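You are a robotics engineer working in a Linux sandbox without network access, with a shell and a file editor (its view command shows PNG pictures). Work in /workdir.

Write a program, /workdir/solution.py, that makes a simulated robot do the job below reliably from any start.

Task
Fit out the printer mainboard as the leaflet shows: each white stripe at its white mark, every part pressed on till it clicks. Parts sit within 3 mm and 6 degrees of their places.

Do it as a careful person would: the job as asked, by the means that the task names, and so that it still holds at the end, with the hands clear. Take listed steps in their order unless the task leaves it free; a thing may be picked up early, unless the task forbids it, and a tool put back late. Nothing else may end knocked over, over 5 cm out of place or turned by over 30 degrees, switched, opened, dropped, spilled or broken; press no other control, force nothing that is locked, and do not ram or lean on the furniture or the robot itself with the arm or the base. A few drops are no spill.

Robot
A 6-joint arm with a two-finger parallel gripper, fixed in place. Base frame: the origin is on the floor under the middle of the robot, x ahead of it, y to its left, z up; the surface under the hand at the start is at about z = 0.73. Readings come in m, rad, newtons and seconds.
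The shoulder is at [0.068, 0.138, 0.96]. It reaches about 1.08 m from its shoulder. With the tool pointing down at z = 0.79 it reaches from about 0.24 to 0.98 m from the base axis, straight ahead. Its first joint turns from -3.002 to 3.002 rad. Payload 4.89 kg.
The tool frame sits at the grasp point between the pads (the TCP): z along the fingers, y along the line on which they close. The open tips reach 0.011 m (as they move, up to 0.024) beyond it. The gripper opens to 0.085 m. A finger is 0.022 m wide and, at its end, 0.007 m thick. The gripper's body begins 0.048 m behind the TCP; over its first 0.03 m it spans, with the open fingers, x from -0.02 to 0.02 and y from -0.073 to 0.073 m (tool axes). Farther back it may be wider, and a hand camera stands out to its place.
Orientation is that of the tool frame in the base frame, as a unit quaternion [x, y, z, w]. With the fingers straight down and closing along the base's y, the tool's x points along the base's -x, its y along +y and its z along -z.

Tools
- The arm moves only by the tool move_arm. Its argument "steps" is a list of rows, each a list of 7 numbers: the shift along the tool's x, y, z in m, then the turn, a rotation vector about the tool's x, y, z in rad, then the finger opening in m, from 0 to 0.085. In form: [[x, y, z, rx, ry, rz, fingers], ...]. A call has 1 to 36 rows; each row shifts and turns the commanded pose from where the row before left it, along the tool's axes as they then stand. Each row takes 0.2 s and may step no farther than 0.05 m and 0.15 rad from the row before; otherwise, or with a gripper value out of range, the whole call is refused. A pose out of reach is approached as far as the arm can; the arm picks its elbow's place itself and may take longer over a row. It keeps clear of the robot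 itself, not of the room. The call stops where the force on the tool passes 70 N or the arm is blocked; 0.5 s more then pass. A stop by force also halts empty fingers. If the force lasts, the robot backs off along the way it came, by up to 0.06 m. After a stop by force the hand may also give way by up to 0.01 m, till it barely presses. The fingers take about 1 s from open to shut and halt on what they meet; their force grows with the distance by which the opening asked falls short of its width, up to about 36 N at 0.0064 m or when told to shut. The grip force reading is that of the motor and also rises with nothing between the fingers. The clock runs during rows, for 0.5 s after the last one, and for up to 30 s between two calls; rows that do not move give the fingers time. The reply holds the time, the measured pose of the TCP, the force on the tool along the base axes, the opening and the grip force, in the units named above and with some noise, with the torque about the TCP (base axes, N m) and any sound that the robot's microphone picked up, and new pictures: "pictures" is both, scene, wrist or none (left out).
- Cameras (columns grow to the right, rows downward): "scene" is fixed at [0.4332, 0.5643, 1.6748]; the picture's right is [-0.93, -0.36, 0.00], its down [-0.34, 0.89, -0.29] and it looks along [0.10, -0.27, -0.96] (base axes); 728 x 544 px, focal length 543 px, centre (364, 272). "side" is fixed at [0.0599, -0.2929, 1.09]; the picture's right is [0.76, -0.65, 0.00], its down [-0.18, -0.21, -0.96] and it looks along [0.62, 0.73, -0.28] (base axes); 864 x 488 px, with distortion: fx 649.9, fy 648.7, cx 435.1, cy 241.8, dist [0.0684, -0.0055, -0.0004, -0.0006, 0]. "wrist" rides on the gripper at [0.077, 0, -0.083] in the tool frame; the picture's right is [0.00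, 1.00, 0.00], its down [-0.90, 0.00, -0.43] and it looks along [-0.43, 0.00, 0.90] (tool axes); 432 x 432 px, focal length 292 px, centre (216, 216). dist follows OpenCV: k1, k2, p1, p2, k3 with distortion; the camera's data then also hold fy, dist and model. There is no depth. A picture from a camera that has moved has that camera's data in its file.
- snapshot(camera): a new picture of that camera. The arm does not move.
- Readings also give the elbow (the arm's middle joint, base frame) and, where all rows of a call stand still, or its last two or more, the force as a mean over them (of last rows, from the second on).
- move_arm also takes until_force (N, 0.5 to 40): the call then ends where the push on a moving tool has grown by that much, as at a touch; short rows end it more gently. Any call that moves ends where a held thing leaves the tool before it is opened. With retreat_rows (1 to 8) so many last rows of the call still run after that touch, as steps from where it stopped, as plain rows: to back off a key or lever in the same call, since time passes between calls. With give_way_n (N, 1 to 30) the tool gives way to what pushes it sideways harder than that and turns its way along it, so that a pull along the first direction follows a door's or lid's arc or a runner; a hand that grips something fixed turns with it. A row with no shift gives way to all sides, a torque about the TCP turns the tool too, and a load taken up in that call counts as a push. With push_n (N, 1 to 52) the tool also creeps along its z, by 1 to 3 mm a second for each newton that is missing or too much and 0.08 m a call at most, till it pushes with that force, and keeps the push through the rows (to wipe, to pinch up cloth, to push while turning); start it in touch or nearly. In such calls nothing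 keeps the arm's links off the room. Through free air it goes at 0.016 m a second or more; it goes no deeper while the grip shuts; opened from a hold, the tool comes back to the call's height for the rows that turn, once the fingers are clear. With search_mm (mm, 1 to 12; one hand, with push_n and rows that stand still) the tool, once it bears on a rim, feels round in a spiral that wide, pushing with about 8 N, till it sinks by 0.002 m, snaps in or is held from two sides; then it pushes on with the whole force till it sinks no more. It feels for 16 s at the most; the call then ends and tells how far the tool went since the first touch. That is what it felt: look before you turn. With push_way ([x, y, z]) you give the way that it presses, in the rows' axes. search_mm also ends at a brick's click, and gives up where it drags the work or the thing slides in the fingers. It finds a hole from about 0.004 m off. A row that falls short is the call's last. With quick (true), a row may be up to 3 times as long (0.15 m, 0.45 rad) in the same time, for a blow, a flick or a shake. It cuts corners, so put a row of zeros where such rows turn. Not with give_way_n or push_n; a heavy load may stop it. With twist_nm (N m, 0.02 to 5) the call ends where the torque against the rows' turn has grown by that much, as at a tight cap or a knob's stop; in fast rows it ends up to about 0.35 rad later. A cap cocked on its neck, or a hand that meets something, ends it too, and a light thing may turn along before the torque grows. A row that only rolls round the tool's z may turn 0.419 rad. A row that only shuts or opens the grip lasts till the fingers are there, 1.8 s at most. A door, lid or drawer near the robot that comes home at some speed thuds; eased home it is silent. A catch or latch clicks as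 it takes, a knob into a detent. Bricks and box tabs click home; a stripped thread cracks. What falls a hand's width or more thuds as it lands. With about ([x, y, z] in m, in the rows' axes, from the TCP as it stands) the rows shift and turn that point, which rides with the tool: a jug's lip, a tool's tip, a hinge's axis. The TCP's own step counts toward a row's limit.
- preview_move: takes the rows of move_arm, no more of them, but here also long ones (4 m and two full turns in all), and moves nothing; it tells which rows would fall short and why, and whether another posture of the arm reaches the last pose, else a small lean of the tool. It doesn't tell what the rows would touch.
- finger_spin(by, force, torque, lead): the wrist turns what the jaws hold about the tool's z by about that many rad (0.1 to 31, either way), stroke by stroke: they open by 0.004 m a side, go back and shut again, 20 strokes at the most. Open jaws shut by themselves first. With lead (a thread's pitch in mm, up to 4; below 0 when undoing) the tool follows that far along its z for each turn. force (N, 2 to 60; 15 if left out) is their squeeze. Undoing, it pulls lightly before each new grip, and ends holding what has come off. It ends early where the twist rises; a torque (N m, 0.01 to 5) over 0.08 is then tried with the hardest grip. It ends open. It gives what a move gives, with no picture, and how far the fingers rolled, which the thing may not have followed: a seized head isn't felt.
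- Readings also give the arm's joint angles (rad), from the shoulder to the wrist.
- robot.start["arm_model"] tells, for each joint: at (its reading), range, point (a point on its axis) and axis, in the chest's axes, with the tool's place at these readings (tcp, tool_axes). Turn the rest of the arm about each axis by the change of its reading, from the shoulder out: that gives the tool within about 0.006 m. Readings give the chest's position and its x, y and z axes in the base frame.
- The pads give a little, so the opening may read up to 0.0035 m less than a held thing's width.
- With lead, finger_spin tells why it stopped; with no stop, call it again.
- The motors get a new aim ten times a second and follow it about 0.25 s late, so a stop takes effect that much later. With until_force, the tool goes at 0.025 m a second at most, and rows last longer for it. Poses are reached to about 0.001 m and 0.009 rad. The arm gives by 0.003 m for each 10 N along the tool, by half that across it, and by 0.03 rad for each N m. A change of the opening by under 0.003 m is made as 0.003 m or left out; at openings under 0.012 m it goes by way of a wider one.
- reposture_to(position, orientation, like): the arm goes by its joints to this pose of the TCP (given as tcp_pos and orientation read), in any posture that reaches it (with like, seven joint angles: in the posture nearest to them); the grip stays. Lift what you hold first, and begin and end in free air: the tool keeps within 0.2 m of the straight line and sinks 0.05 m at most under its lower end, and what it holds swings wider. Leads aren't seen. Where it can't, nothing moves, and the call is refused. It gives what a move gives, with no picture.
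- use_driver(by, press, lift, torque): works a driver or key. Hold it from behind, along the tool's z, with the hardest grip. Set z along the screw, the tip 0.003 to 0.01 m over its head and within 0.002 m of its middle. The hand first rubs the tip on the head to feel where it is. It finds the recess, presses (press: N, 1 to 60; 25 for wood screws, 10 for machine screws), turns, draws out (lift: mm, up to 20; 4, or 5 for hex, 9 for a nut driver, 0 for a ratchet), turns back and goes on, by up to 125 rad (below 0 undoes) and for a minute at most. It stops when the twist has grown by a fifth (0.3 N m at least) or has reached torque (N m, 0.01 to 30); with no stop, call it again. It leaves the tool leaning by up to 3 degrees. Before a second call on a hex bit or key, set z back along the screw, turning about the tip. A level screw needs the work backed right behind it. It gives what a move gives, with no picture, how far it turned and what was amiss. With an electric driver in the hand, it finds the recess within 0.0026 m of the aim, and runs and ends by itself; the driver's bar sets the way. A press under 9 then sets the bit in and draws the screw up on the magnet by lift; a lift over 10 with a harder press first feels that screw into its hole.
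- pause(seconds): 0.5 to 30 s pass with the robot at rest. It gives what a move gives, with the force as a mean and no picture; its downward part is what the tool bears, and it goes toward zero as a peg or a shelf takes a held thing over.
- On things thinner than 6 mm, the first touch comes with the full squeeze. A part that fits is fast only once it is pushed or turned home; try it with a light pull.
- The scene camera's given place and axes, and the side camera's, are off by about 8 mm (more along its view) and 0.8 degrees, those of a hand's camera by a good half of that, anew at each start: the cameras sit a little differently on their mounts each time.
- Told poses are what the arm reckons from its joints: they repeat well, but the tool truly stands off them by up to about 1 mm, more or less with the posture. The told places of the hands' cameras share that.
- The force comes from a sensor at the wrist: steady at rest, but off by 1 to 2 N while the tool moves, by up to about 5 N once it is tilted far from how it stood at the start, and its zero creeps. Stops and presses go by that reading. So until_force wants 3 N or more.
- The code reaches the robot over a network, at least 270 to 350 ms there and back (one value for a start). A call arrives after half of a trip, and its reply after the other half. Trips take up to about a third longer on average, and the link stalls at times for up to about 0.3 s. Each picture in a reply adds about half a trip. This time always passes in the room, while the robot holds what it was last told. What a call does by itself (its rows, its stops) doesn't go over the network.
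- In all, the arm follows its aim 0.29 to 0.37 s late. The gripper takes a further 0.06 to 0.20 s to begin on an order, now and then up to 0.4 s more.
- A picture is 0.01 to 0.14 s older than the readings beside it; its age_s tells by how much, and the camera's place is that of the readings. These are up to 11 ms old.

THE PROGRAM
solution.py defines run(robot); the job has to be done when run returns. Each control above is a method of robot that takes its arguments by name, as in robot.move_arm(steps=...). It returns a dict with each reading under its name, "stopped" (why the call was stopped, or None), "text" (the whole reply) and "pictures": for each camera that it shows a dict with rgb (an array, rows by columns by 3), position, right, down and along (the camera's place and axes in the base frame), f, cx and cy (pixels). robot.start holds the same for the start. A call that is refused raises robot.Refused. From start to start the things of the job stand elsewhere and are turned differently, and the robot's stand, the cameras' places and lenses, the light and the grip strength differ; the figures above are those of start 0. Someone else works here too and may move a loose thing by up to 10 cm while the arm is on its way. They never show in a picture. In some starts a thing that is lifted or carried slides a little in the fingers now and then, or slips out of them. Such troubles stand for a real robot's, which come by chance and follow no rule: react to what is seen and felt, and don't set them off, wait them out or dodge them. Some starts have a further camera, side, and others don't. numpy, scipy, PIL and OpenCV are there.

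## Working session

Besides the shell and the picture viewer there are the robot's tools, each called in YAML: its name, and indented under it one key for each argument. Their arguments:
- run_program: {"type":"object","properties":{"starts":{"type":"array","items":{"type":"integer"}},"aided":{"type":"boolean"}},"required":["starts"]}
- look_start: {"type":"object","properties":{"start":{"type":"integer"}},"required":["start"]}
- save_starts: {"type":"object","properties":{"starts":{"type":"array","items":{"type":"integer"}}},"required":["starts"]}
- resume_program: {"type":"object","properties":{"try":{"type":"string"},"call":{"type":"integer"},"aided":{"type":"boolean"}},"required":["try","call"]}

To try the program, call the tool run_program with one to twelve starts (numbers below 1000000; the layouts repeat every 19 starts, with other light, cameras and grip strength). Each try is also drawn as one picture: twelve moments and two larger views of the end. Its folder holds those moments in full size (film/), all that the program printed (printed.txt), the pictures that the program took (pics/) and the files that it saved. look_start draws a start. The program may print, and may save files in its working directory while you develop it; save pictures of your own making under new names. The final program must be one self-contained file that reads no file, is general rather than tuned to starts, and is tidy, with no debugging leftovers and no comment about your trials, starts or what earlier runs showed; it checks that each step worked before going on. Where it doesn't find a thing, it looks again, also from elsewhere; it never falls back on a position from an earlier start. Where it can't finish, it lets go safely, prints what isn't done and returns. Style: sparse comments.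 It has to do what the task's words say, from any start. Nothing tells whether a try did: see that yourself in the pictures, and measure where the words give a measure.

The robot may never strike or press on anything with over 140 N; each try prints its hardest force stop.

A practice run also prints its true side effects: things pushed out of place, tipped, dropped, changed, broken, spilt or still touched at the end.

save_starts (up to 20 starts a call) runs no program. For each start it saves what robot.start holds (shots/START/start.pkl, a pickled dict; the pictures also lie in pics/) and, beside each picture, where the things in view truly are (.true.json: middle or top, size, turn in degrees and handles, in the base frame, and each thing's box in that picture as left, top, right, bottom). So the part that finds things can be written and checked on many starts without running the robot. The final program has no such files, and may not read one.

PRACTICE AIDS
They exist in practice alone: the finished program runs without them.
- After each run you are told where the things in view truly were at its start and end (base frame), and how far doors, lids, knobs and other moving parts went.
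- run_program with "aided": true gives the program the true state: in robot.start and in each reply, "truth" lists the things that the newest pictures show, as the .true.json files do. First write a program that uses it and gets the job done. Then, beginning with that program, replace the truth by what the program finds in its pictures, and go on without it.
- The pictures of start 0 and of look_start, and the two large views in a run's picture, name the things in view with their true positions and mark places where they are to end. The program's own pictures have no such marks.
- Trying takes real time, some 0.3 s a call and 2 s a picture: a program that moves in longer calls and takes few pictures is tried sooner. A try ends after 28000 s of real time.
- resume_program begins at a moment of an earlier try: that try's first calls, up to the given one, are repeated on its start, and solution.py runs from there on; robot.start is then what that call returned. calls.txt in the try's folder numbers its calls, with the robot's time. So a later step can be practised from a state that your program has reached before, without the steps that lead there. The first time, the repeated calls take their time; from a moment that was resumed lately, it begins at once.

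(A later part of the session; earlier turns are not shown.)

```bash
cd /workdir && ls && wc -l src/*.py && cat build.py && cat src/f_plan.py
```

```text
ba.py
base.py
benches.pkl
build.py
c912.pkl
calib.pkl
d0.npy
dbg.py
dev.txt
dev_drag.py
dev_rest.py
dev_rest2.py
dims.py
dims2.py
e1.py
e2.py
e3.py
e4.py
e5.py
e6.py
ed.py
ends.py
final_v1.py
final_v2.py
final_v3.py
fits.pkl
hand_007.pkl
handfit.py
lay.pkl
lg.py
m.png
m1.png
mc.out
mc.pkl
mont.py
ortho.py
pics
pre.pkl
pv.py
runs
seq.py
shots
sol.py
solution.py
src
src_v1
src_v2
start0
t_312.py
t_312b.py
t_333.py
t_771.py
t_771b.py
t_912.py
t_912c.py
t_950.py
t_a.py
t_b.py
t_board.py
t_calib.py
t_cross.py
t_deg.py
t_false.py
t_hand.py
t_mc.py
t_mc2.py
t_mc3.py
t_parts.py
t_plan.py
t_pre.py
t_pre2.py
t_reach.py
t_reg.py
t_replan.py
t_rival.py
t_scan.py
t_setup.py
t_slide.py
t_stats.py
t_there.py
t_unused.py
truth.py
v
  148 src/a_geom.py
  149 src/b_shapes.py
  298 src/c_vision.py
  131 src/d_arm.py
  253 src/e_bench.py
  205 src/f_plan.py
  383 src/g_job.py
   76 src/z_dev.py
 1643 total
import glob,sys
parts=[open(f).read() for f in sorted(glob.glob('/workdir/src/[a-y]_*.py'))]
src=''.join(parts).rstrip()+'\n'
open('/workdir/sol.py','w').write(src)
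if 'dev' in sys.argv: open('/workdir/solution.py','w').write(src+'\n\n'+open('/workdir/src/z_dev.py').read())
if 'final' in sys.argv: open('/workdir/solution.py','w').write(src)
# ---------------------------------------------------------------- choosing a grasp

HOVER, LEAST_ROOM, STEEPEST = 0.07, 1.2 * MM, np.radians(56)
PLAY, RELEASE_PLAY, THINNEST = (12 * MM, 7 * MM), 7 * MM, 10 * MM
HALF_TURN, FIRM_GRASP = pose(turn(np.pi * Z)), 1.3


@dataclass
class Grasp:
    tool: np.ndarray  # in the part's frame
    width: float
    merit: float
    play: float = PLAY[0]
    slack: float = 0.0  # how much wider the part may turn out


def turns_left(T):
    """How many times a part has to be turned over before it can be taken from above."""
    return int(tilt(T) > np.radians(50)) + int(tilt(T) > np.radians(135))


def headroom(shape, T, tools, width):
    """Heights of the fingers and of the rest of the hand over the part's lowest point."""
    up = tools[:, :3].transpose(0, 2, 1) @ T[2, :3]
    floor = (shape.corners @ T[2, :3]).min()
    return [(up[:, :3] @ boxes.corners().reshape(-1, 3).T).min(1) + up[:, 3] - floor
            for boxes in (fingers(width + PLAY[0], width), hand_body(width + PLAY[0]))]


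def pinches(shape, box, axis, downs, steepest):
    """Tool poses that close on a box along one of its axes, with the area and the middle of the touch."""
    middle, half = shape.solids.frames[box, :3, 3], shape.solids.halves[box]
    y, a, b = np.roll(np.eye(3), -axis, 0)
    face = np.array([i * a + j * b for i in np.arange(-half @ a + MM / 4, half @ a, MM / 2)
                     for j in np.arange(-half @ b + MM / 4, half @ b, MM / 2)])
    for angle in np.radians(np.arange(0, 360, 5)):
        z = np.cos(angle) * a + np.sin(angle) * b
        if all(z @ down > np.cos(limit) for down, limit in zip(downs, steepest)):
            x = np.cross(y, z)
            sideways = np.arange(-24, 25, 1.5) * MM
            deep = np.arange((face @ z).min() + 3 * MM, (face @ z).max() + 4 * MM, max(MM / 2, np.ptp(face @ z) / 30))
            across = (abs(face @ x - sideways[:, None]) < PAD_HALF_WIDTH) * 1.0
            along = (abs(face @ z - deep[:, None] + PAD_LENGTH / 2) < PAD_LENGTH / 2).T * 1.0
            count = across @ along
            touch = np.stack([(across * face[:, k]) @ along for k in range(3)], -1) / np.maximum(count, 1)[..., None]
            places = middle + sideways[:, None, None] * x + (deep[:, None] - tip(2 * half[axis])) * z
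            yield pose(np.c_[x, y, z], places.reshape(-1, 3)), count.ravel() * (MM / 2) ** 2, middle + touch.reshape(-1, 3)


def grasps(shape, T, rest, pressing):
    """Grasps that suit a part both as it lies and when set down like `rest` on level ground, the best first."""
    found = []
    for box, axis in itertools.product(range(shape.grips), range(3)):
        width = 2 * shape.solids.halves[box, axis]
        others = shape.solids[np.arange(len(shape.solids)) != box]
        sets = list(pinches(shape, box, axis, (-T[2, :3], -rest[2, :3]), (STEEPEST, 0.01 if pressing else STEEPEST)))
        if not sets:
            continue
        tools, area, touch = map(np.concatenate, zip(*sets))
        enough = area > (50 if pressing else 18) * MM ** 2
        tools = np.r_[tools[enough], tools[enough] @ HALF_TURN]
        area, touch = np.tile(area[enough], 2), np.tile(touch[enough], (2, 1))
        tips, body = np.minimum(headroom(shape, T, tools, width), headroom(shape, rest, tools, width))
        slant = np.maximum(lean(T @ tools), lean(rest @ tools))
        lever = norm((touch - shape.centre)[:, :2] if pressing else touch - shape.centre)
        centred = abs(((touch - tools[:, :3, 3]) * tools[:, :3, 0]).sum(1))
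        merit = (np.sqrt(np.minimum(area / ((120 if pressing else 70) * MM ** 2), 1)) - lever / 0.08 - centred / 0.06
                 - 0.3 * slant - 1.2 * np.maximum(slant - np.pi / 4, 0)
                 + 0.5 * np.minimum(tips / (5 * MM if pressing else 3 * MM), 1) + 0.3 * np.minimum(body / (12 * MM), 1))
        keep = np.flatnonzero((tips > LEAST_ROOM) & (body > BODY_MARGIN + LEAST_ROOM))
        keep = keep[fingers(width + PLAY[0], width).gaps(tools[keep], others).min(1) > 0.8 * MM]
        found += [Grasp(tools[k], width, merit[k]) for k in keep]
    return sorted(found, key=lambda grasp: -grasp.merit)


def backed_off(tools, distance):
    """The tool drawn back as nearly straight up as the gap between its fingers allows."""
    closing = tools[..., :3, 1]
    return shift(unit(Z - closing * closing[..., 2:]) * distance) @ tools


def room_at(tools, width, play, obstacles, own=Boxes()):
    """The least clearance at each tool pose and on the way to it."""
    room = clearance(tools, width + play, obstacles, width)
    for distance in (4 * MM, 9 * MM, 16 * MM, 25 * MM, 40 * MM, HOVER):
        still = room > 0
        if still.any():
            on_the_way = clearance(backed_off(tools[still], distance), width + play, obstacles + own)
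            room[still] = np.minimum(room[still], on_the_way)
    return room


def workable(candidates, T, obstacles, own=Boxes(), plays=PLAY, count=60):
    """The best of the grasps that have room on a part at T, rated anew by that room."""
    found = []
    for first in range(0, len(candidates), 600):
        for width in {grasp.width for grasp in candidates[first:first + 600]}:
            group = [grasp for grasp in candidates[first:first + 600] if grasp.width == width]
            for play in plays:
                room = room_at(T @ np.array([grasp.tool for grasp in group]), width, play, obstacles, own)
                found += [Grasp(grasp.tool, width, grasp.merit + 0.3 * min(r / (2.5 * MM), 1) + 15 * play, play)
                          for grasp, r in zip(group, room) if r > LEAST_ROOM]
                group = [grasp for grasp, r in zip(group, room) if r <= LEAST_ROOM]
                if not group:
                    break
        if len(found) >= count:
            break
    return sorted(found, key=lambda grasp: -grasp.merit)


def plan_fitting(bench, part, seat):
    """A grasp that takes the part from where it lies straight to its seat, with that seat; or None."""
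    shape, obstacles, options = part.shape, bench.obstacles(part), []
    candidates = grasps(shape, part.T, np.eye(4), pressing=True)
    for end in (seat, seat @ HALF_TURN) if shape.symmetric else (seat,):
        at_seat = workable(candidates, end, obstacles, plays=(RELEASE_PLAY,), count=300)
        for grasp in workable(at_seat, part.T, obstacles, part.solids):
            awkward = sum(abs(posture(T @ grasp.tool)[1][0]) for T in (end, end, part.T))
            options.append((grasp.merit - 0.02 * awkward, grasp, end))
    return max(options, key=lambda option: option[0])[1:] if options else None


def free_places(bench, part, rest):
    """Poses on the spares board with the part lying like `rest`, the roomiest first."""
    things = bench.things(part)
    spots = np.array([(x, y, SPARES_TOP) for x in np.arange(-0.25, 0.251, 0.02) for y in np.arange(-0.07, 0.121, 0.019)])
    headings = pose(turn(np.arange(12)[:, None] * np.pi / 6 * Z))
    poses = (bench.board @ shift(spots)[:, None] @ headings @ rest).reshape(-1, 4, 4)
    corners = (poses[:, None, :3, :3] @ part.shape.corners[..., None])[..., 0] + poses[:, None, :3, 3]
    inside = (SPARES.halves[0] - abs(SPARES.at(bench.board).local(corners)))[:, 0, :2].reshape(len(poses), -1).min(1)
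    room = part.shape.solids.gaps(poses, things, 0.05).min(1)
    merit = room + 0.5 * np.minimum(inside, 0.03) - 0.05 * norm(poses[:, :3, 3] - part.middle)
    merit -= 0.04 * bench.setbacks_at(poses[:, :3, 3], 0.04)
    order = np.argsort(-merit)
    return poses[order[(room[order] > 15 * MM) & (inside[order] > 12 * MM)]]


def next_grasps(shape, rest):
    """Some good ways to go on with a part that lies like `rest`."""
    left = turns_left(rest)
    ends = [T for T in shape.rests if turns_left(T) == max(left - 1, 0)]
    best = sorted((grasp for end in ends for grasp in grasps(shape, rest, end, not left)), key=lambda grasp: -grasp.merit)
    return [grasp for grasp in best[:200:10] if grasp.merit > best[0].merit - 0.15]


def choose_place(bench, part, rest, grasp):
    """A free place to leave a part that is held in this grasp, where it can be taken again; or None."""
    obstacles, onward = bench.obstacles(part), next_grasps(part.shape, rest)
    places = free_places(bench, part, rest)[:700]
    for first in range(0, len(places), 70):
        batch = places[first:first + 70]
        tools = batch @ grasp.tool
        ways = sum((clearance(batch @ g.tool, g.width + PLAY[0], obstacles) > LEAST_ROOM for g in onward),
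                   np.zeros(len(batch)))
        good = (ways > 0) & (room_at(tools, grasp.width, PLAY[0], obstacles) > LEAST_ROOM)
        if good.any():
            ease = 0.05 * ways - 0.3 * abs(posture(tools)[1]) - np.arange(len(batch)) / 100
            return batch[np.where(good, ease, -np.inf).argmax()]
    return None


def tipped(shape, T, angle):
    """The part on one edge of its underside, leaning toward its pose T so little that it rocks upright."""
    rot = turn(-unit(swing(Z, T[2, :3])) * angle)
    return pose(rot, -(rot @ shape.centre) * (1, 1, 0) - (shape.corners @ rot[2]).min() * Z)


def plan_turning(bench, part, firm=FIRM_GRASP):
    """A grasp and a way of lying that leave the part nearer to upright, or at least easier to get at; or None."""
    shape, obstacles, options = part.shape, bench.obstacles(part), []
    ends = [(rest, 0.0) for rest in shape.rests if turns_left(rest) <= turns_left(part.T) and abs(tilt(rest) - 2.2) > 0.3]
    if turns_left(part.T) == 1 and shape is not BRIDGE:
        ends.append((tipped(shape, part.T, np.radians(17)), 0.35))
    for rest, penalty in ends:
        for grasp in workable(grasps(shape, part.T, rest, False), part.T, obstacles, part.solids)[:24:4]:
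            options.append(((grasp.merit < firm, turns_left(rest), penalty - grasp.merit), grasp, rest))
    for _, grasp, rest in sorted(options, key=lambda option: option[0]):
        if choose_place(bench, part, rest, grasp) is not None:
            return grasp, rest
    return None


def plan_fetching(bench, part):
    """A rough grasp across a part from any side that has room, and the way it lies; or None."""
    shape, obstacles, options = part.shape, bench.obstacles(part), []
    corners = apply(part.T, shape.corners)
    floor = corners[:, 2].min()
    slants = np.radians(np.arange(-50, 51, 10))[:, None]
    for heading in turn(np.radians(np.arange(0, 360, 15))[:, None] * Z):
        across = (corners - part.middle) @ heading[:, 1]
        centre = part.middle + heading[:, 1] * (across.min() + across.max()) / 2
        tips = np.r_[centre[:2], floor + 3 * MM] + PAD_HALF_WIDTH * abs(np.sin(slants)) * Z
        tools = pose(heading @ turn(slants * Y) @ DOWN, tips) @ shift(-tip(THINNEST) * Z)
        slack = np.ptp(across) - THINNEST
        if THINNEST + slack + PLAY[1] < OPEN:
            free = room_at(tools, THINNEST, slack + PLAY[1], obstacles, part.solids) > LEAST_ROOM
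            options += [Grasp(inv(part.T) @ tool, THINNEST, -lean(tool) - slack / 0.02, slack + PLAY[1], slack)
                        for tool in tools[free]]
    rest = shift(-np.r_[part.middle[:2], floor]) @ part.T
    for grasp in sorted(options, key=lambda grasp: -grasp.merit)[:6]:
        if choose_place(bench, part, rest, grasp) is not None:
            return grasp, rest
    return None
```

```bash
cd /workdir && cat src/g_job.py
```

```text
# ---------------------------------------------------------------- the job

LOOKOUTS = [(0.52, 0.26, 1.05), (0.62, 0.3, 1.1), (0.55, -0.05, 1.08), (0.45, 0.55, 1.08), (0.5, -0.35, 1.08)]
BOARD_VIEWS = [(0.26, 0, 0), (0.24, -75, 0), (0.22, 20, -22), (0.22, 20, 18), (0.24, 115, 0),
               (0.23, 65, 0), (0.22, -30, -15), (0.22, -35, 10), (0.2, 0, 0)]
LEAFLET_VIEWS = [(-0.04, -0.03, 0.27), (0.08, -0.03, 0.27), (0.16, -0.06, 0.3), (-0.12, -0.08, 0.3)]
CLOSE_UPS = [(-55, 0), (55, 0), (0, -22), (125, -18), (-125, -18)]
SURVEY = [(0.26, 0.12, 0), (0, 0.12, 0), (-0.26, 0.12, 0), (-0.26, -0.05, 0), (0, -0.05, 0), (0.26, -0.05, 0)]
SURVEY_ROUNDS = [(0.0, 1.0), (1.2, 1.0), (-1.2, 1.4)]
TRANSIT_HEIGHT, PRESS, HARD_PRESS, ATTEMPTS = 0.045, 32, 42, 30
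LYING_FLAT = (2 * MM, 2 * MM, 0.05 * MM, 1e-3, 1e-3, 0.03)


def sits_at(shape, T, seat, height):
    """Whether a part stands over its seat, the right way round and at most so high."""
    off = inv(seat) @ T
    turned = min(angle_between(off, way) for way in (np.eye(4), HALF_TURN)[:1 + shape.symmetric])
    return norm(off[:2, 3]) < 2.5 * MM and off[2, 3] < height and turned < np.radians(6)


class Job:
    def __init__(self, robot):
        self.arm, self.bench = Arm(robot), None
        # The part in the fingers, its pose in the tool's frame, the grasp, and how it is to lie if put down.
        self.part = self.held = self.grasp = self.rest = None

    # Moving about

    def load(self):
        return self.part.shape.solids.at(self.held) if self.part else Boxes()

    def overhead(self):
        """Obstacles for moves across the bench; they keep above all that may lie on it."""
        blanket = Boxes.from_mm([block(0, 0, 2000, 2000, -100, TRANSIT_HEIGHT / MM)]).at(self.bench.board)
        return blanket + self.bench.leaflet.grown(8 * MM) + self.bench.cloths.grown(8 * MM)

    def travel(self, goal, picture=False):
        arm, obstacles = self.arm, self.overhead()
        ends = np.array([arm.tool, goal])
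        least = min(0, clearance(ends, arm.opening, obstacles, load=self.load(), margin=0.05).min() - MM)
        for back, rise in itertools.product((0, 0.08, 0.16), (0, 0.03, 0.07, 0.13, 0.2)):
            vias = shift(rise * Z - back * unit(ends[:, :3, 3] * (1, 1, 0))) @ ends
            stops = [ends[0], *(vias if back or rise else ()), goal]
            path = np.concatenate([glide(a, b) for a, b in zip(stops, stops[1:])])
            if clearance(path, arm.opening, obstacles, load=self.load(), margin=0.05).min() > max(least, -0.04):
                arm.follow(path, picture)
                return arm.view
        raise Trouble('no free way for the arm')

    def look_at(self, point, distance, yaw=0.0, pitch=0.0, unlike=()):
        """A picture of a point, from as near to the wanted side as there is room and unlike the given views."""
        self.arm.opening = OPEN
        sides = itertools.product(*map(np.radians, (range(-150, 151, 15), (0, -10, 10, 22), (0, 20, 35))), (0, 0.03, 0.07))
        sides = sorted(sides, key=lambda side: np.abs(side) @ (1, 2, 6, 15))
        tools = np.array([aiming(point, distance + more, yaw + a, pitch + b, c) for a, b, c, more in sides])
        free = clearance(tools, OPEN, self.overhead()) > 2 * MM
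        if not free.any():
            raise Trouble('no place to look from')
        new = np.all([angle_between(tools, view.tool) > 0.5 for view in unlike], 0)
        return self.travel(tools[np.argmax(free * (1 + new))], picture=True)

    def withdraw(self):
        """Up from wherever the fingers are, slowly at first."""
        for step, most in ((5 * MM, 15 * MM), (0.02, 0.1), (0.02, 0.1)):
            missing = self.bench.board[2, 3] + 0.075 - self.arm.tool[2, 3]
            if missing > 4 * MM:
                self.arm.go(backed_off(self.arm.tool, min(missing, most)), step)

    # Finding things

    def calibrate_on(self, board):
        """Calibrates the wrist camera on the mainboard. Returns whether enough close looks bore the board out."""
        arm, fits = self.arm, []
        self.bench = Bench(board)
        around = arm.view.mask(SPARES.at(board)) & ~arm.view.mask(MAINBOARD.solids.at(board)) & ~arm.view.hidden
        grey = np.median(arm.view.rgb[around], 0)
        arm.lens.cast = grey / grey.mean()
        for distance, yaw, pitch in BOARD_VIEWS:
            view = self.look_at(board[:3, 3], distance, *np.radians((yaw, pitch)))
            T, support = fit_board(fits[0][1] if fits else board, view)
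            if support > 0.4:
                fits.append((view, T))
            if len(fits) == 5:
                self.bench.board = calibrate(arm.lens, fits[0][1], fits)
                return True
        return False

    def locate_board(self):
        for place in LOOKOUTS:
            self.arm.go(pose(DOWN, place), picture=True)
            board = find_board(self.arm.view)
            if board is not None and self.calibrate_on(board):
                return
        raise Trouble('the mainboard was not found')

    def locate_leaflet(self):
        """Measures the leaflet's stand, to keep clear of it."""
        board, views = self.bench.board, []
        for place in LEAFLET_VIEWS:
            views.append(self.travel(pose(turn(-0.4 * Y) @ DOWN, apply(board, place)), picture=True))
            if len(views) > 1 and (leaflet := find_leaflet(views, board[2, 3] + TABLE_TOP)):
                self.bench.leaflet = leaflet
                return
        raise Trouble('the leaflet could not be made out')

    def survey(self, shapes):
        """Looks over the bench, and again from other sides and farther out while a part of these shapes is missing."""
        bench = self.bench
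        for yaw, spread in SURVEY_ROUNDS:
            for spot in apply(bench.board, np.multiply(SURVEY, spread)):
                with suppress(Trouble):
                    bench.scan(self.look_at(spot, 0.35, yaw))
            doubted = any(bench.refuted(part) for part in bench.loose if part.shape in shapes)
            if all(bench.unseen(shape) <= 0 for shape in shapes) and not doubted:
                return

    def candidate(self, shape):
        """The loose part of this shape to work on next."""
        bench = self.bench

        def trusted():
            parts = [part for part in bench.loose if part.shape is shape]
            listed = parts[:len(parts) + min(bench.unseen(shape), 0)]
            return [part for part in listed if part.sure or bench.refuted(part) < 2]

        def bother(part):
            on_board = bench.floor(part.middle) > bench.board[2, 3] - MM
            return bench.setbacks_at(part.middle) // 2 + bench.refuted(part), not on_board, turns_left(part.T)

        if not trusted():
            self.survey([shape])
        # It may have been taken for another part, most likely for one of which too many were seen.
        for other in sorted(bench.loose, key=lambda part: (bench.unseen(part.shape), bench.credit(part))):
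            if not (trusted() or other.sure or bench.refuted(other)):
                self.examine(other, overview=False)
        if not trusted():
            bench.mistakes.clear()
            raise Trouble(f'no {shape.name} was found')
        return min(trusted(), key=bother)

    def examine(self, part, overview=True):
        """Measures the part's pose from close by, and that of its neighbours."""
        bench, shape = self.bench, part.shape
        heading = 0.6 * np.arctan2(part.middle[1], part.middle[0]) + 0.5 * bench.refuted(part)
        if overview:
            bench.scan(self.look_at(part.middle, 0.3, heading))
            alike = [other for other in bench.loose if other.shape is shape and norm(other.middle - part.middle) < 0.13]
            part = min(alike, key=lambda other: norm(other.middle - part.middle), default=part)
        first = np.sign(heading - posture(self.arm.tool)[1][0]) or 1
        views = []
        for yaw, pitch in np.radians(CLOSE_UPS):
            views.append(self.look_at(part.middle, 0.16 + 0.6 * shape.radius, heading + first * yaw, pitch, views))
            if len(views) > 1:
                if all(match(shape, part.T, [view]) < -0.6 for view in views[-2:]):
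                    break
                for pictures in (views, views[-2:])[:len(views) - 1]:
                    T, lead = search(shape, part.middle, pictures, bench.ground, bench.mounted)
                    if lead > (CLEAR_LEAD if len(pictures) < 4 else CLEAR_LEAD / 3):
                        bench.confirm(part, T, pictures)
                        return part
        bench.mistakes.append(Part(shape, part.T))
        bench.forget(part)
        bench.scan(self.look_at(part.middle, 0.33, heading))
        raise Trouble(f'the {shape.name} is not where it was seen')

    # Handling

    def take(self, part, grasp, rest=None):
        """Picks a part up, to set it down like `rest` or else to fit it."""
        arm, bench, shape = self.arm, self.bench, part.shape
        seen_again = bench.setbacks_at(part.middle, 2 * MM)
        arm.opening = grasp.width + grasp.play
        try:
            self.travel(backed_off(part.T @ grasp.tool, HOVER))
            if arm.go(backed_off(part.T @ grasp.tool, 26 * MM), 4 * MM, picture=True, until_force=6):
                raise Trouble(f'something is in the way over the {shape.name}')
            T, support = fit_edges(shape, part.T, [arm.view], LYING_FLAT, reaches=(4, 3, 2, 1.5))
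            if support > 0.45 and norm(shape.middle(T) - part.middle) < 3 * MM:
                part.T = T
            elif not seen_again and not (support > 0.2 and norm(shape.middle(T) - part.middle) < 0.7 * MM):
                raise Trouble(f'the {shape.name} may have been moved')
            goal = part.T @ grasp.tool
            if arm.descend(goal, 4 * MM, 4) > 2 * MM:
                raise Trouble(f'the fingers met something at the {shape.name}')
            arm.grip(grasp.width - 10 * MM, picture=rest is None)
            if not -3.5 * MM < arm.width - grasp.width < grasp.slack + 1.5 * MM:
                arm.grip(grasp.width + grasp.play)
                raise Trouble(f'the fingers did not close on the {shape.name}')
        except Trouble:
            part.sure = False
            bench.setbacks.append(part.middle)
            raise
        bench.forget(part)
        self.part, self.grasp, self.rest = part, grasp, shape.rests[0] if rest is None else rest
        self.held = inv(grasp.tool @ shift(apply(inv(goal), arm.tool[:3, 3]) * (1, 0, 1)))
        if rest is None:
            leeway = (2 * MM, 0.3 * MM, 0.05 * MM, 1e-3, 1e-3, 1e-3)
            T, support = fit_edges(shape, arm.tool @ self.held, [arm.view], leeway, arm.tool[:3, :3], reaches=(3, 2, 1.5))
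            if support > 0.5:
                self.held = inv(arm.tool) @ T
        self.withdraw()

    def holding(self):
        return self.part is not None and self.arm.width > self.arm.opening + 4 * MM

    def look_in_hand(self):
        """Follows the part if it has slid down between the fingers. Returns whether its pose is known."""
        shape, view = self.part.shape, self.arm.view
        closing, before = view.tool[:3, 1], view.tool @ self.held
        down = unit(closing * closing[2] - Z)
        axes = np.c_[np.cross(closing, down), closing, down]
        slid, scores = climb(shape, shift(np.arange(0, 16, 3)[:, None] * MM * down) @ before, [view],
                             np.array([0.3 * MM, 0, 2 * MM, 0, 0.15, 0]), 6, 0.7, held=True, axes=axes)
        fits = [fit_edges(shape, T, [view], (0.05 * MM, 0.3 * MM, 2 * MM, 1e-3, swivel, 1e-3), axes, reaches=(3, 2, 1.5))
                for T, swivel in zip([before, *slid[np.argsort(-scores)[:2]]], (1e-3, 0.1, 0.1))]
        T, support = fits[np.argmax([support for _, support in fits] + np.array([0.15, 0, 0]))]
        self.held = inv(view.tool) @ T
        return support > 0.3 and angle_between(T, before) < 0.35 and abs(self.arm.width - self.grasp.width) < 3.5 * MM

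    def carry(self, place, picture=False):
        """Brings the held part to just over a place."""
        self.travel(raised(place @ inv(self.held), HOVER))
        if self.arm.go(raised(place @ inv(self.held), 0.04), 4 * MM, picture=picture, until_force=6):
            raise Trouble(f'the {self.part.shape.name} met something on its way down')
        if not self.holding():
            raise Trouble(f'the {self.part.shape.name} has slipped out of the fingers')

    def release(self, play):
        """Lets go and draws back. Returns the part as it was left."""
        part, part.T, part.sure = self.part, self.arm.tool @ self.held, False
        self.arm.grip(self.arm.width + play)
        self.part = None
        self.bench.sightings.append(part)
        self.bench.sort_out()
        self.withdraw()
        return part

    def put_down(self):
        """Sets the part down on a free spot of the spares board. Returns it as it was left."""
        for last_try in (False, False, True):
            place = choose_place(self.bench, self.part, self.rest, self.grasp)
            if place is None:
                raise Trouble(f'there is no free spot for the {self.part.shape.name}')
            try:
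                self.carry(place)
                if self.arm.descend(raised(place @ inv(self.held), -8 * MM), 15 * MM, 3) < 17 * MM or last_try:
                    return self.release(PLAY[0])
                self.withdraw()
            finally:
                if self.part:
                    self.bench.setbacks.append(place[:3, 3])

    def press_on(self, seat):
        """Presses the held part on and lets go."""
        arm, bench = self.arm, self.bench
        self.carry(seat, picture=True)
        if not self.look_in_hand() and not bench.setbacks_at(seat[:3, 3]):
            bench.setbacks.append(seat[:3, 3])
            raise Trouble(f'the {self.part.shape.name} has shifted in the fingers')
        board, support = fit_edges(MAINBOARD, bench.board, [arm.view], (2 * MM, 2 * MM, 0.05 * MM, 1e-4, 1e-4, 0.01),
                                   cover=bench.mounted + self.load().at(arm.tool))
        if support > 0.3:
            seat = board @ inv(bench.board) @ seat
        arm.clicks = 0
        left = arm.descend(raised(seat @ inv(self.held), -3 * MM), HEADER_HEIGHT + 6 * MM, 4) - 3 * MM
        if left > HEADER_HEIGHT + 5 * MM:
            raise Trouble(f'the {self.part.shape.name} met something over its place')
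        if left < HEADER_HEIGHT - 2 * MM:
            arm.press(PRESS)
        if not arm.clicks:
            arm.press(PRESS, search_mm=4)
        self.release(RELEASE_PLAY)

    def press_from_above(self, part, seat):
        """Presses a part that stands in its place home with the shut fingers. Returns whether it is down."""
        arm, solids = self.arm, part.shape.solids
        tops = solids.frames[:, :3, 3] + solids.halves * Z
        top = tops[tops[:, 2].argmax()]
        tools = np.array([seat @ pose(turn(k * np.pi / 2 * Z) @ DOWN, top + tip(0) * Z) for k in range(4)])
        room = clearance(tools, 0, self.bench.obstacles(part))
        goal = tools[np.where(room > LEAST_ROOM, -abs(posture(tools)[1]), -np.inf).argmax()]
        arm.opening, arm.clicks = 0.0, 0
        self.travel(raised(goal, HOVER))
        if arm.descend(raised(goal, -3 * MM), 12 * MM, 4) < 3 * MM + HEADER_HEIGHT + 3 * MM:
            arm.press(HARD_PRESS)
        down = arm.clicks or arm.tool[2, 3] - goal[2, 3] < 2.5 * MM
        self.withdraw()
        return down

    def seen_in_place(self, shape, seat):
        for yaw in (0.3, -0.9, 1.5):
            view = self.look_at(shape.middle(seat), 0.17 + shape.radius, yaw)
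            T, support = fit_edges(shape, seat, [view], LYING_FLAT, cover=self.bench.mounted)
            if support > 0.35 and sits_at(shape, T, seat, 2 * MM):
                return True
        return False

    def empty_hand(self):
        """After trouble: puts down what is still held, or looks where it fell."""
        if self.holding():
            self.withdraw()
            self.put_down()
        elif self.part:
            spot, self.part = self.part.shape.middle(self.arm.tool @ self.held), None
            self.arm.grip(self.grasp.width + RELEASE_PLAY)
            self.withdraw()
            self.bench.scan(self.look_at(np.r_[spot[:2], self.bench.board[2, 3]], 0.35))
        else:
            self.withdraw()

    def make_room(self, part, seat):
        """Moves away the nearest neighbour of a part or of its place that can be got at, or else the part itself."""
        bench, around = self.bench, part.solids + part.shape.solids.at(seat)
        bench.setbacks += [part.middle] * 2
        gaps = {other: other.shape.solids.gaps(other.T, around, 0.05).min() for other in bench.loose if other is not part}
        for other in sorted((other for other in gaps if gaps[other] < 0.04), key=gaps.get):
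            other = self.examine(other, overview=False)
            if plan := plan_turning(bench, other):
                self.take(other, *plan)
                break
        else:
            if not (plan := plan_fetching(bench, part)):
                raise Trouble(f'no room to take the {part.shape.name}')
            self.take(part, *plan)
        self.put_down()

    def advance(self, part, seat, firm):
        """One step toward fitting a measured part. Returns the part, if its place is known, and whether it is on."""
        if sits_at(part.shape, part.T, seat, HEADER_HEIGHT - MM) and self.press_from_above(part, seat):
            return part, True
        if plan := plan_fitting(self.bench, part, seat):
            grasp, end = plan
            self.take(part, grasp)
            self.press_on(end)
            return part, self.arm.clicks > 0 and self.seen_in_place(part.shape, end)
        if plan := plan_turning(self.bench, part, firm):
            self.take(part, *plan)
            return self.put_down(), False
        self.make_room(part, seat)
        return None, False

    def fit(self, shape, seat):
        """Works on until a part of this shape is pressed on in the seat."""
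        part = None
        for attempt in range(ATTEMPTS):
            try:
                self.empty_hand()
                part = self.examine(part, overview=False) if part else self.examine(self.candidate(shape))
                part, done = self.advance(part, seat, FIRM_GRASP - 0.06 * min(attempt, 8))
            except Trouble as trouble:
                print(f'Looking again: {trouble}')
                part, done = None, False
            if done:
                self.bench.fitted.append(Part(shape, seat))
                self.bench.forget(part)
                return
        raise Trouble(f'the {shape.name} could not be fitted')

    def stand_clear(self):
        """Leaves nothing in the fingers and the hand well above the work."""
        with suppress(Trouble):
            self.empty_hand()
        with suppress(Trouble):
            if self.holding():
                self.arm.descend(raised(self.arm.tool, -0.12), 0.12, 3)
                self.release(PLAY[0])
            self.look_at(self.bench.board[:3, 3], 0.3)


def run(robot):
    job = Job(robot)
    try:
        job.locate_board()
        job.locate_leaflet()
        job.survey(KEY_COLOURS)
        for shape, x, y in PLACES:
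            job.fit(shape, job.bench.board @ shift((x * MM, y * MM, 0)))
        print('All parts are pressed on.')
    except Exception as trouble:
        left = PLACES[len(job.bench.fitted):] if job.bench else PLACES
        print(f'Stopped: {trouble}. Not fitted:', ', '.join(shape.name for shape, _, _ in left))
    if job.bench:
        job.stand_clear()
```

```bash
cd /workdir && cat src/d_arm.py src/e_bench.py
```

```text
# ---------------------------------------------------------------- the arm

UPPER_ARM, FOREARM, SIDEWAYS, WRIST_LINK, WRIST_TO_TCP = 0.425, 0.392, 0.134, 0.1, 0.242
SHOULDER = np.array([0.06, 0, 0.96])
LINK_RADIUS, BODY_MARGIN, JOINT_MARGIN = 0.055, 4 * MM, 0.2
STILL = [0.0] * 6


def posture(tools, margin=JOINT_MARGIN):
    """For each tool pose: whether it is in reach, the arm's heading less the wrist's roll, and points on the links."""
    tools = np.reshape(tools, (-1, 4, 4))
    x, z = tools[:, :3, 0], tools[:, :3, 2]
    wrist = tools[:, :3, 3] - WRIST_TO_TCP * z - SHOULDER
    pan = np.arctan2(wrist[:, 1], wrist[:, 0]) - np.arcsin(np.minimum(SIDEWAYS / norm(wrist[:, :2]), 1))
    out = np.c_[np.cos(pan), np.sin(pan), 0 * pan]
    side = np.cross(Z, out)
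    link = unit(np.cross(side, z))
    bend = wrist + WRIST_LINK * link - SIDEWAYS * side
    flex = np.arccos(np.clip((norm(bend) ** 2 - UPPER_ARM ** 2 - FOREARM ** 2) / (2 * UPPER_ARM * FOREARM), -1, 1))
    lift = (np.arctan2((bend * out).sum(1), bend[:, 2])
            - np.arctan2(FOREARM * np.sin(flex), UPPER_ARM + FOREARM * np.cos(flex)))
    nod = lift + flex - np.arctan2(link[:, 2], -(link * out).sum(1))
    roll = np.arctan2((np.cross(link, x) * z).sum(1), (link * x).sum(1))
    sway = np.arcsin(abs((z * side).sum(1)).clip(0, 1))
    spare = np.min([flex - 0.25, 2.8 - flex, nod - 0.4, 3.5 - nod, 3.05 - abs(roll), 1.3 - sway], 0)
    elbow = UPPER_ARM * (out * np.sin(lift)[:, None] + Z * np.cos(lift)[:, None])
    points = [bend + (elbow - bend) * t for t in (0.15, 0.3, 0.5)] + [bend + side * t for t in (0, 0.07, 0.15)]
    points += [wrist, wrist - 0.02 * link, wrist + 0.05 * z]
    return spare > margin, pan - roll, np.stack(points, 1) + SHOULDER


def clearance(tools, opening, obstacles, closing_to=None, load=Boxes(), margin=JOINT_MARGIN):
    """The room that fingers, hand, arm and load have at each tool pose; negative where the pose cannot be taken."""
    reached, _, links = posture(tools, margin)
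    room = np.minimum((fingers(opening, closing_to) + load).gaps(tools, obstacles).min(1),
                      hand_body(opening).gaps(tools, obstacles).min(1) - BODY_MARGIN)
    room = np.minimum(room, obstacles.distance(links).reshape(links.shape[:2]).min(1) - LINK_RADIUS)
    return np.where(reached, room, -1.0)


def tilt(T):
    """Angle between a part's z and the vertical."""
    return np.arccos(np.clip(T[..., 2, 2], -1, 1))


def lean(tools):
    """Angle between the fingers and straight down."""
    return np.pi - tilt(tools)


def glide(start, goal, step=0.045, step_angle=0.135):
    """Poses on a straight way to the goal, rolling the way that keeps the wrist within its range."""
    ends = []
    for T in (start, goal):
        slant = swing(-Z, T[:3, 2])
        level = turn(-slant) @ T[:3, :3] @ DOWN
        rough = posture(T)[1][0]
        yaw = rough + (np.arctan2(level[1, 0], level[0, 0]) - rough + np.pi) % (2 * np.pi) - np.pi
        ends.append(np.r_[T[:3, 3], slant, yaw])
    change = ends[1] - ends[0]
    count = int(max(norm(change[:3]) / step, (norm(change[3:6]) + abs(change[6])) / step_angle)) + 1
    way = ends[0] + change * np.arange(1, count + 1)[:, None] / count
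    return pose(turn(way[:, 3:6]) @ turn(way[:, 6:] * Z) @ DOWN, way[:, :3])


def aiming(point, distance, yaw, pitch, outward):
    """The tool pose at which the wrist camera looks at a point. Leaning outward adds to the reach."""
    rot = turn(outward * unit(np.cross(point, Z))) @ turn(yaw * Z) @ turn(pitch * Y) @ DOWN
    return pose(rot, point - rot @ apply(CAMERA, distance * Z))


def raised(T, height):
    return shift(height * Z) @ T


class Arm:
    def __init__(self, robot):
        self.robot, self.lens, self.opening = robot, Lens(), OPEN
        self.bias, self.clicks = np.zeros(3), 0
        self.note(robot.start)

    def note(self, reply):
        """Takes in a reply. The camera's told place is the finer reading of the tool's pose."""
        self.width, self.view = reply['gripper_width'], None
        self.clicks += any(sound in str(reply.get('heard')) for sound in ('snap', 'click'))
        self.tool = pose(Rotation.from_quat(reply['orientation']).as_matrix(), reply['tcp_pos'] + self.bias)
        if 'wrist' in reply.get('pictures', {}):
            self.view = View(reply['pictures']['wrist'], self.lens, self.width)
            self.tool, self.bias = self.view.tool, self.view.tool[:3, 3] - reply['tcp_pos']

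    def send(self, rows, picture=False, **options):
        """Runs rows. Returns whether a touch that the options ask for ended them."""
        for first in range(0, len(rows), 36):
            shot = 'wrist' if picture and first + 36 >= len(rows) else 'none'
            steps = [[*row, self.opening] for row in rows[first:first + 36]]
            try:
                reply = self.robot.move_arm(steps=steps, pictures=shot, **options)
            except self.robot.Refused as refusal:
                raise Trouble(f'a move was refused: {refusal}')
            self.note(reply)
            if reply['stopped']:
                if not options or 'left the tool' in reply['stopped']:
                    raise Trouble(reply['stopped'])
                return True
        return False

    def follow(self, poses, picture=False, **options):
        steps = inv(np.r_[[self.tool], poses[:-1]]) @ poses
        rows = np.c_[steps[:, :3, 3], Rotation.from_matrix(steps[:, :3, :3]).as_rotvec()].tolist()
        return self.send(rows + [STILL] * 2 * picture, picture, **options)

    def go(self, goal, step=0.045, **options):
        return self.follow(glide(self.tool, goal, step), **options)

    def descend(self, goal, slow, force):
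        """Goes to a pose, the last stretch slowly, unless it meets something. Returns the distance left."""
        way = self.tool[:3, 3] - goal[:3, 3]
        if norm(way) < slow + 2 * MM or not self.go(shift(unit(way) * slow) @ goal, 4 * MM, until_force=6):
            self.go(goal, MM, until_force=force)
        return (self.tool[:3, 3] - goal[:3, 3]) @ unit(way)

    def press(self, force, **options):
        """Presses along the fingers, then eases off."""
        self.send([STILL] * 11, push_n=force, **options)
        self.send([STILL] * 5, push_n=2)

    def grip(self, opening, picture=False):
        self.opening = float(np.clip(opening, 0, OPEN))
        self.send([STILL], picture)


# ---------------------------------------------------------------- what lies on the bench

KEY_COLOURS = {DRIVER: ('blue', 'black'), RELAY: ('blue',), TERMINAL: ('orange',),
               RADIO: ('red', 'black'), BRIDGE: ('yellow',)}
ROUGH_BOARD_HEIGHT, LEAFLET_WIDTH, CLEAR_LEAD = 0.73 - TABLE_TOP, 0.42, 0.08


def blobs(mask, least):
    """The pixels (column, row) of each connected patch of a mask."""
    count, labels, stats, _ = cv2.connectedComponentsWithStats(mask.astype(np.uint8))
    return [np.argwhere(labels == k)[:, ::-1] for k in range(1, count) if stats[k, cv2.CC_STAT_AREA] >= least]


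def opened(mask, size):
    disc = cv2.getStructuringElement(cv2.MORPH_ELLIPSE, (size, size))
    return cv2.morphologyEx(mask.astype(np.uint8), cv2.MORPH_OPEN, disc, borderValue=0) > 0


def find_board(view):
    """The mainboard's pose if the picture shows it, else None. Headers and marks tell it from other green things."""
    green = cv2.morphologyEx((view.colour['green'] > 0.5).astype(np.uint8), cv2.MORPH_CLOSE, np.ones((3, 3)))
    fits = []
    for pixels in blobs(opened(green, 3), 800):
        flat = view.on_plane(pixels, ROUGH_BOARD_HEIGHT)[:, :2]
        middle, size, angle = cv2.minAreaRect(flat.astype(np.float32))
        if 0.14 < max(size) < 0.23 and 0.085 < min(size) < 0.15:
            yaw = np.radians(angle + 90 * (size[0] < size[1]))
            fits += [fit_board(pose(turn(a * Z), (*middle, ROUGH_BOARD_HEIGHT)), view) for a in (yaw, yaw + np.pi)]
    rated = [(support + match(FITTINGS, T, [view]), T) for T, support in fits if match(MAINBOARD, T, [view]) > 0.5]
    score, T = max(rated, key=lambda pair: pair[0], default=(0, None))
    return T if score > 0 else None


def matched_points(a, b):
    """Points in space from the features that two pictures share."""
    sift = cv2.SIFT_create(contrastThreshold=0.02)
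    (keys_a, notes_a), (keys_b, notes_b) = [
        sift.detectAndCompute(v.rgb.mean(2).astype(np.uint8), (~v.hidden).astype(np.uint8)) for v in (a, b)]
    if len(keys_a) < 2 or len(keys_b) < 2:
        return np.zeros((0, 3))
    pairs = [m for m, n in cv2.BFMatcher().knnMatch(notes_a, notes_b, k=2) if m.distance < 0.8 * n.distance]
    u = unit(a.rays(np.reshape([keys_a[m.queryIdx].pt for m in pairs], (-1, 2))))
    v = unit(b.rays(np.reshape([keys_b[m.trainIdx].pt for m in pairs], (-1, 2))))
    base, normal = b.T[:3, 3] - a.T[:3, 3], np.cross(u, v)
    ranges = (np.cross(base, v) * normal).sum(1) / np.maximum(norm(normal) ** 2, 1e-9)
    keep = (abs(unit(normal) @ base) < 2 * MM) & (ranges > 0.08) & (ranges < 0.8)
    return (a.T[:3, 3] + u * ranges[:, None])[keep]


def find_leaflet(views, table):
    """The sloping sheet as a slab with its stand behind it, or None."""
    points = np.vstack([matched_points(a, b) for a, b in zip(views, views[1:])])
    points = points[points[:, 2] > table + 0.02]
    if len(points) < 30:
        return None
    triples = points[np.random.default_rng(0).integers(len(points), size=(400, 3))]
    normals = unit(np.cross(triples[:, 1] - triples[:, 0], triples[:, 2] - triples[:, 0]))
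    near = abs(np.einsum('nij,nj->ni', points - triples[:, :1], normals)) < 3 * MM
    near &= ((abs(normals[:, 2]) < 0.9) & (norm(normals) > 0.5))[:, None]
    points = points[near[near.sum(1).argmax()]]
    if len(points) < 25:
        return None
    middle = points.mean(0)
    front = np.linalg.svd(points - middle, full_matrices=False)[2][2]
    front *= np.sign(front @ (views[0].T[:3, 3] - middle))
    across = unit(np.cross(Z, front))
    frame = pose(np.c_[across, np.cross(front, across), front], middle)
    flat = apply(inv(frame), points)
    low, high = flat.min(0), flat.max(0)
    low[1] = (table - middle[2]) / frame[2, 1]
    for end, way in ((low, -1), (high, 1)):
        for x in end[0] + way * np.arange(0, 0.08, 2 * MM):
            line = apply(frame, np.linspace((x, low[1], 0), (x, high[1], 0), 24))
            paper = [v.colour['metal'][tuple(v.project(p).round().astype(int)[::-1])]
                     for v in views for p in line if v.sees(p)]
            if paper and np.mean(paper) > 0.65:
                end[0] = x
    low[2], high[1:] = -0.15, (high[1] + 0.08, 0)
    unseen = max(LEAFLET_WIDTH - (high[0] - low[0]), 0)
    return Boxes(frame @ shift((low + high) / 2), (high - low) / 2 + unseen * X)


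class Part:
    def __init__(self, shape, T, view=None):
        self.shape, self.T, self.sure = shape, T, False
        self.eye, self.evidence = self.middle + Z, 0.0
        if view:
            self.eye, self.evidence = view.T[:3, 3], agreement(shape, T, [view])[0][0] * view.pixel_area(self.middle)

    @property
    def middle(self):
        return self.shape.middle(self.T)

    @property
    def solids(self):
        return self.shape.solids.at(self.T)

    def shown_in(self, view):
        return view.sees(self.middle, min(0.7 * self.shape.radius, 15 * MM))

    def overlaps(self, other):
        """Whether the other part takes this one's room, or stood where this one was sighted."""
        hidden = not self.sure and other.solids.grown(2 * MM).cast(self.eye, self.middle)[0][0] < 1
        return hidden or self.shape.solids.gaps(self.T, other.solids).min() < -5 * MM


class Bench:
    def __init__(self, board):
        self.board, self.leaflet, self.cloths = board, Boxes(), Boxes()
        self.sightings, self.loose, self.fitted = [], [], []
        self.setbacks, self.mistakes = [], []

    @property
    def ground(self):
        return (TABLE + SPARES + MAINBOARD.solids).at(self.board)

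    @property
    def mounted(self):
        return sum((part.solids for part in self.fitted), Boxes())

    def things(self, part):
        """All else that stands about, with margins. The wide one of the cloths shrinks with each setback at the part."""
        loose = [other.solids.grown(1.5 * MM if other.sure else 5 * MM) for other in self.loose if other is not part]
        fixed = MAINBOARD.solids.at(self.board) + self.mounted + self.leaflet.grown((10 * MM, 0, 2 * MM))
        return sum(loose, fixed) + self.cloths.grown(-5 * MM * self.setbacks_at(part.middle))

    def obstacles(self, part):
        return (TABLE + SPARES).at(self.board) + self.things(part)

    def floor(self, point):
        """Height of the table, the spares board or the mainboard under a point."""
        top = point + Z
        return max(top[2] - 2 * self.ground[:3].cast(top, point - Z)[0][0], self.board[2, 3] + TABLE_TOP)

    def on_floor(self, view, pixel, height):
        rough = view.on_plane(pixel, self.board[2, 3] + SPARES_TOP + height)
        return view.on_plane(pixel, self.floor(rough) + height)

    def sketch(self, shape, point, view):
        """The likeliest way in which a part of this shape lies near a point, from one picture."""
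        poses = shift((*point[:2], self.floor(point))) @ lying(shape, 18)
        swivel = min(4 * MM / shape.radius, 0.15)
        poses, scores = climb(shape, poses, [view], np.array([7 * MM, 7 * MM, 0, 0, 0, max(swivel, 0.1)]), 4, 2, 12)
        poses, _ = distinct(shape, poses, scores, 6, 0.5)
        poses, scores = climb(shape, poses, [view], np.array([3 * MM, 3 * MM, 0, swivel, swivel, swivel]), 6, 0.7)
        return Part(shape, poses[scores.argmax()], view)

    def seeds(self, view, colour, free):
        scale = view.pixel_area(view.on_plane(view.mid, self.board[2, 3]))
        mask = opened((view.colour[colour] > 0.55) & free, 5 if colour == 'black' else 2)
        patches = blobs(mask, (120 if colour == 'black' else 25) * MM ** 2 / scale)
        points = [self.on_floor(view, pixels.mean(0), 22 * MM if colour == 'yellow' else 11 * MM) for pixels in patches]
        if colour == 'yellow':
            ends = list(points)
            points += [(a + b) / 2 for a, b in itertools.combinations(ends, 2) if 0.07 < norm(a - b) < 0.2]
            for point, pixels in zip(ends, patches):
                along = np.linalg.svd(view.on_plane(pixels, point[2]) - point, full_matrices=False)[2][0]
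                points += [point + along * 55 * MM, point - along * 55 * MM]
        return [point for point in points if SPARES.at(self.board).distance(point)[0] < 0.2]

    def spot_cloths(self, view):
        table = self.board[2, 3] + TABLE_TOP
        scale, in_front = view.pixel_area(view.on_plane(view.mid, table)) ** 0.5, ~view.mask(self.leaflet)
        for colour, width in (('pink', 15 * MM), ('straw', 40 * MM)):
            tinted = (view.colour[colour] > 0.5) & in_front
            cores = opened(tinted, int(width / scale) | 1)
            for pixels in blobs(tinted, 100):
                if cores[pixels[:, 1], pixels[:, 0]].any():
                    flat = np.r_[view.on_plane(pixels, table + 0.02), view.on_plane(pixels, table + 0.04)][:, :2]
                    middle, size, angle = cv2.minAreaRect(flat.astype(np.float32))
                    frame = pose(turn(np.radians(angle) * Z), (*middle, table))
                    yield Boxes(frame, (size[0] / 2, size[1] / 2, 0.065)), pixels

    def scan(self, view):
        """Brings the list of loose parts up to date with a picture."""
        free = ~view.hidden & ~view.mask(self.leaflet + self.mounted.grown(2 * MM))
        for box, pixels in self.spot_cloths(view):
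            free[pixels[:, 1], pixels[:, 0]] = False
            if self.cloths.distance(box.corners()[0]).max() > 0.02:
                self.cloths += box
        known = []
        for part in self.sightings:
            score = match(part.shape, part.T, [view]) if part.shown_in(view) else 1.0
            part.sure &= score > 0.25
            if score > -0.25:
                known.append(part)
        fresh = []
        for colour in ('yellow', 'orange', 'red', 'blue', 'black'):
            if colour == 'black':
                free &= ~view.mask(MAINBOARD.solids.at(self.board).grown(2 * MM))
                free &= ~view.mask(sum((part.solids for part in known + fresh), Boxes()).grown(3 * MM))
            for point in self.seeds(view, colour, free):
                found = [self.sketch(shape, point, view) for shape, keys in KEY_COLOURS.items() if colour in keys]
                fresh += [part for part in found if part.shown_in(view) and match(part.shape, part.T, [view]) > 0.2]
        self.sightings = known + fresh
        self.sort_out()

    def unseen(self, shape):
        """How many of the listed parts of this shape are neither fitted nor known to lie somewhere."""
        return sum(kind is shape for kind, _, _ in PLACES) - sum(part.shape is shape for part in self.loose + self.fitted)

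    def setbacks_at(self, point, within=0.015):
        return sum(norm(point - spot) < within for spot in self.setbacks)

    def refuted(self, part):
        """How often a close look has failed to find such a part there."""
        return sum(other.shape is part.shape and norm(other.middle - part.middle) < 0.02 for other in self.mistakes)

    def credit(self, part):
        """The weight of a sighting. The bridge's fan also passes for the black underside of a smaller part."""
        return part.evidence * (3 if part.shape is BRIDGE else 1) / 4 ** self.refuted(part)

    def sort_out(self):
        """Picks the loose parts from the sightings, first as many of each kind as the leaflet lists."""
        self.sightings.sort(key=lambda part: (part.sure, self.credit(part)), reverse=True)
        self.loose = []
        for listed_only in (True, False):
            for part in self.sightings:
                wanted = self.unseen(part.shape) > 0 or not listed_only
                if wanted and not any(part is other or part.overlaps(other) for other in self.loose + self.fitted):
                    self.loose.append(part)
        self.sightings = [part for part in self.sightings if part in self.loose or not any(
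            other.shape is part.shape and part.overlaps(other) for other in self.loose)]

    def forget(self, part):
        self.sightings = [other for other in self.sightings if other is not part and not other.overlaps(part)]
        self.sort_out()

    def confirm(self, part, T, views):
        """Takes in the measured pose of a part, and measures its neighbours in the same pictures."""
        part.T, part.sure = T, True
        self.settle(part, views)
        for other in self.loose:
            near = other.solids.distance(part.middle)[0] < part.shape.radius + 0.04
            if near and not other.sure and sum(other.shown_in(view) for view in views) > 1:
                T, lead = search(other.shape, other.middle, views, self.ground)
                if lead > CLEAR_LEAD and not Part(other.shape, T).overlaps(part):
                    other.T, other.sure = T, True
        self.sort_out()

    def settle(self, part, views):
        """Sets a part that lies nearly flat exactly on its face."""
        shape, T = part.shape, part.T
        for rest in shape.rests:
            level = nudged(T, np.r_[0, 0, 0, swing(T[:3, :3] @ rest[2, :3], Z)], shape.centre)
            corners = apply(level, shape.corners)
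            drop = corners[:, 2].min() - self.floor(part.middle)
            if angle_between(level, T) < np.radians(5) and abs(drop) < 3 * MM:
                leeway = (0.01, 0.01, 0.02 * MM, 1e-4, 1e-4, 0.3)
                part.T, _ = fit_edges(shape, raised(level, -drop), views, leeway, reaches=(3, 2, 1.5))
                return
```

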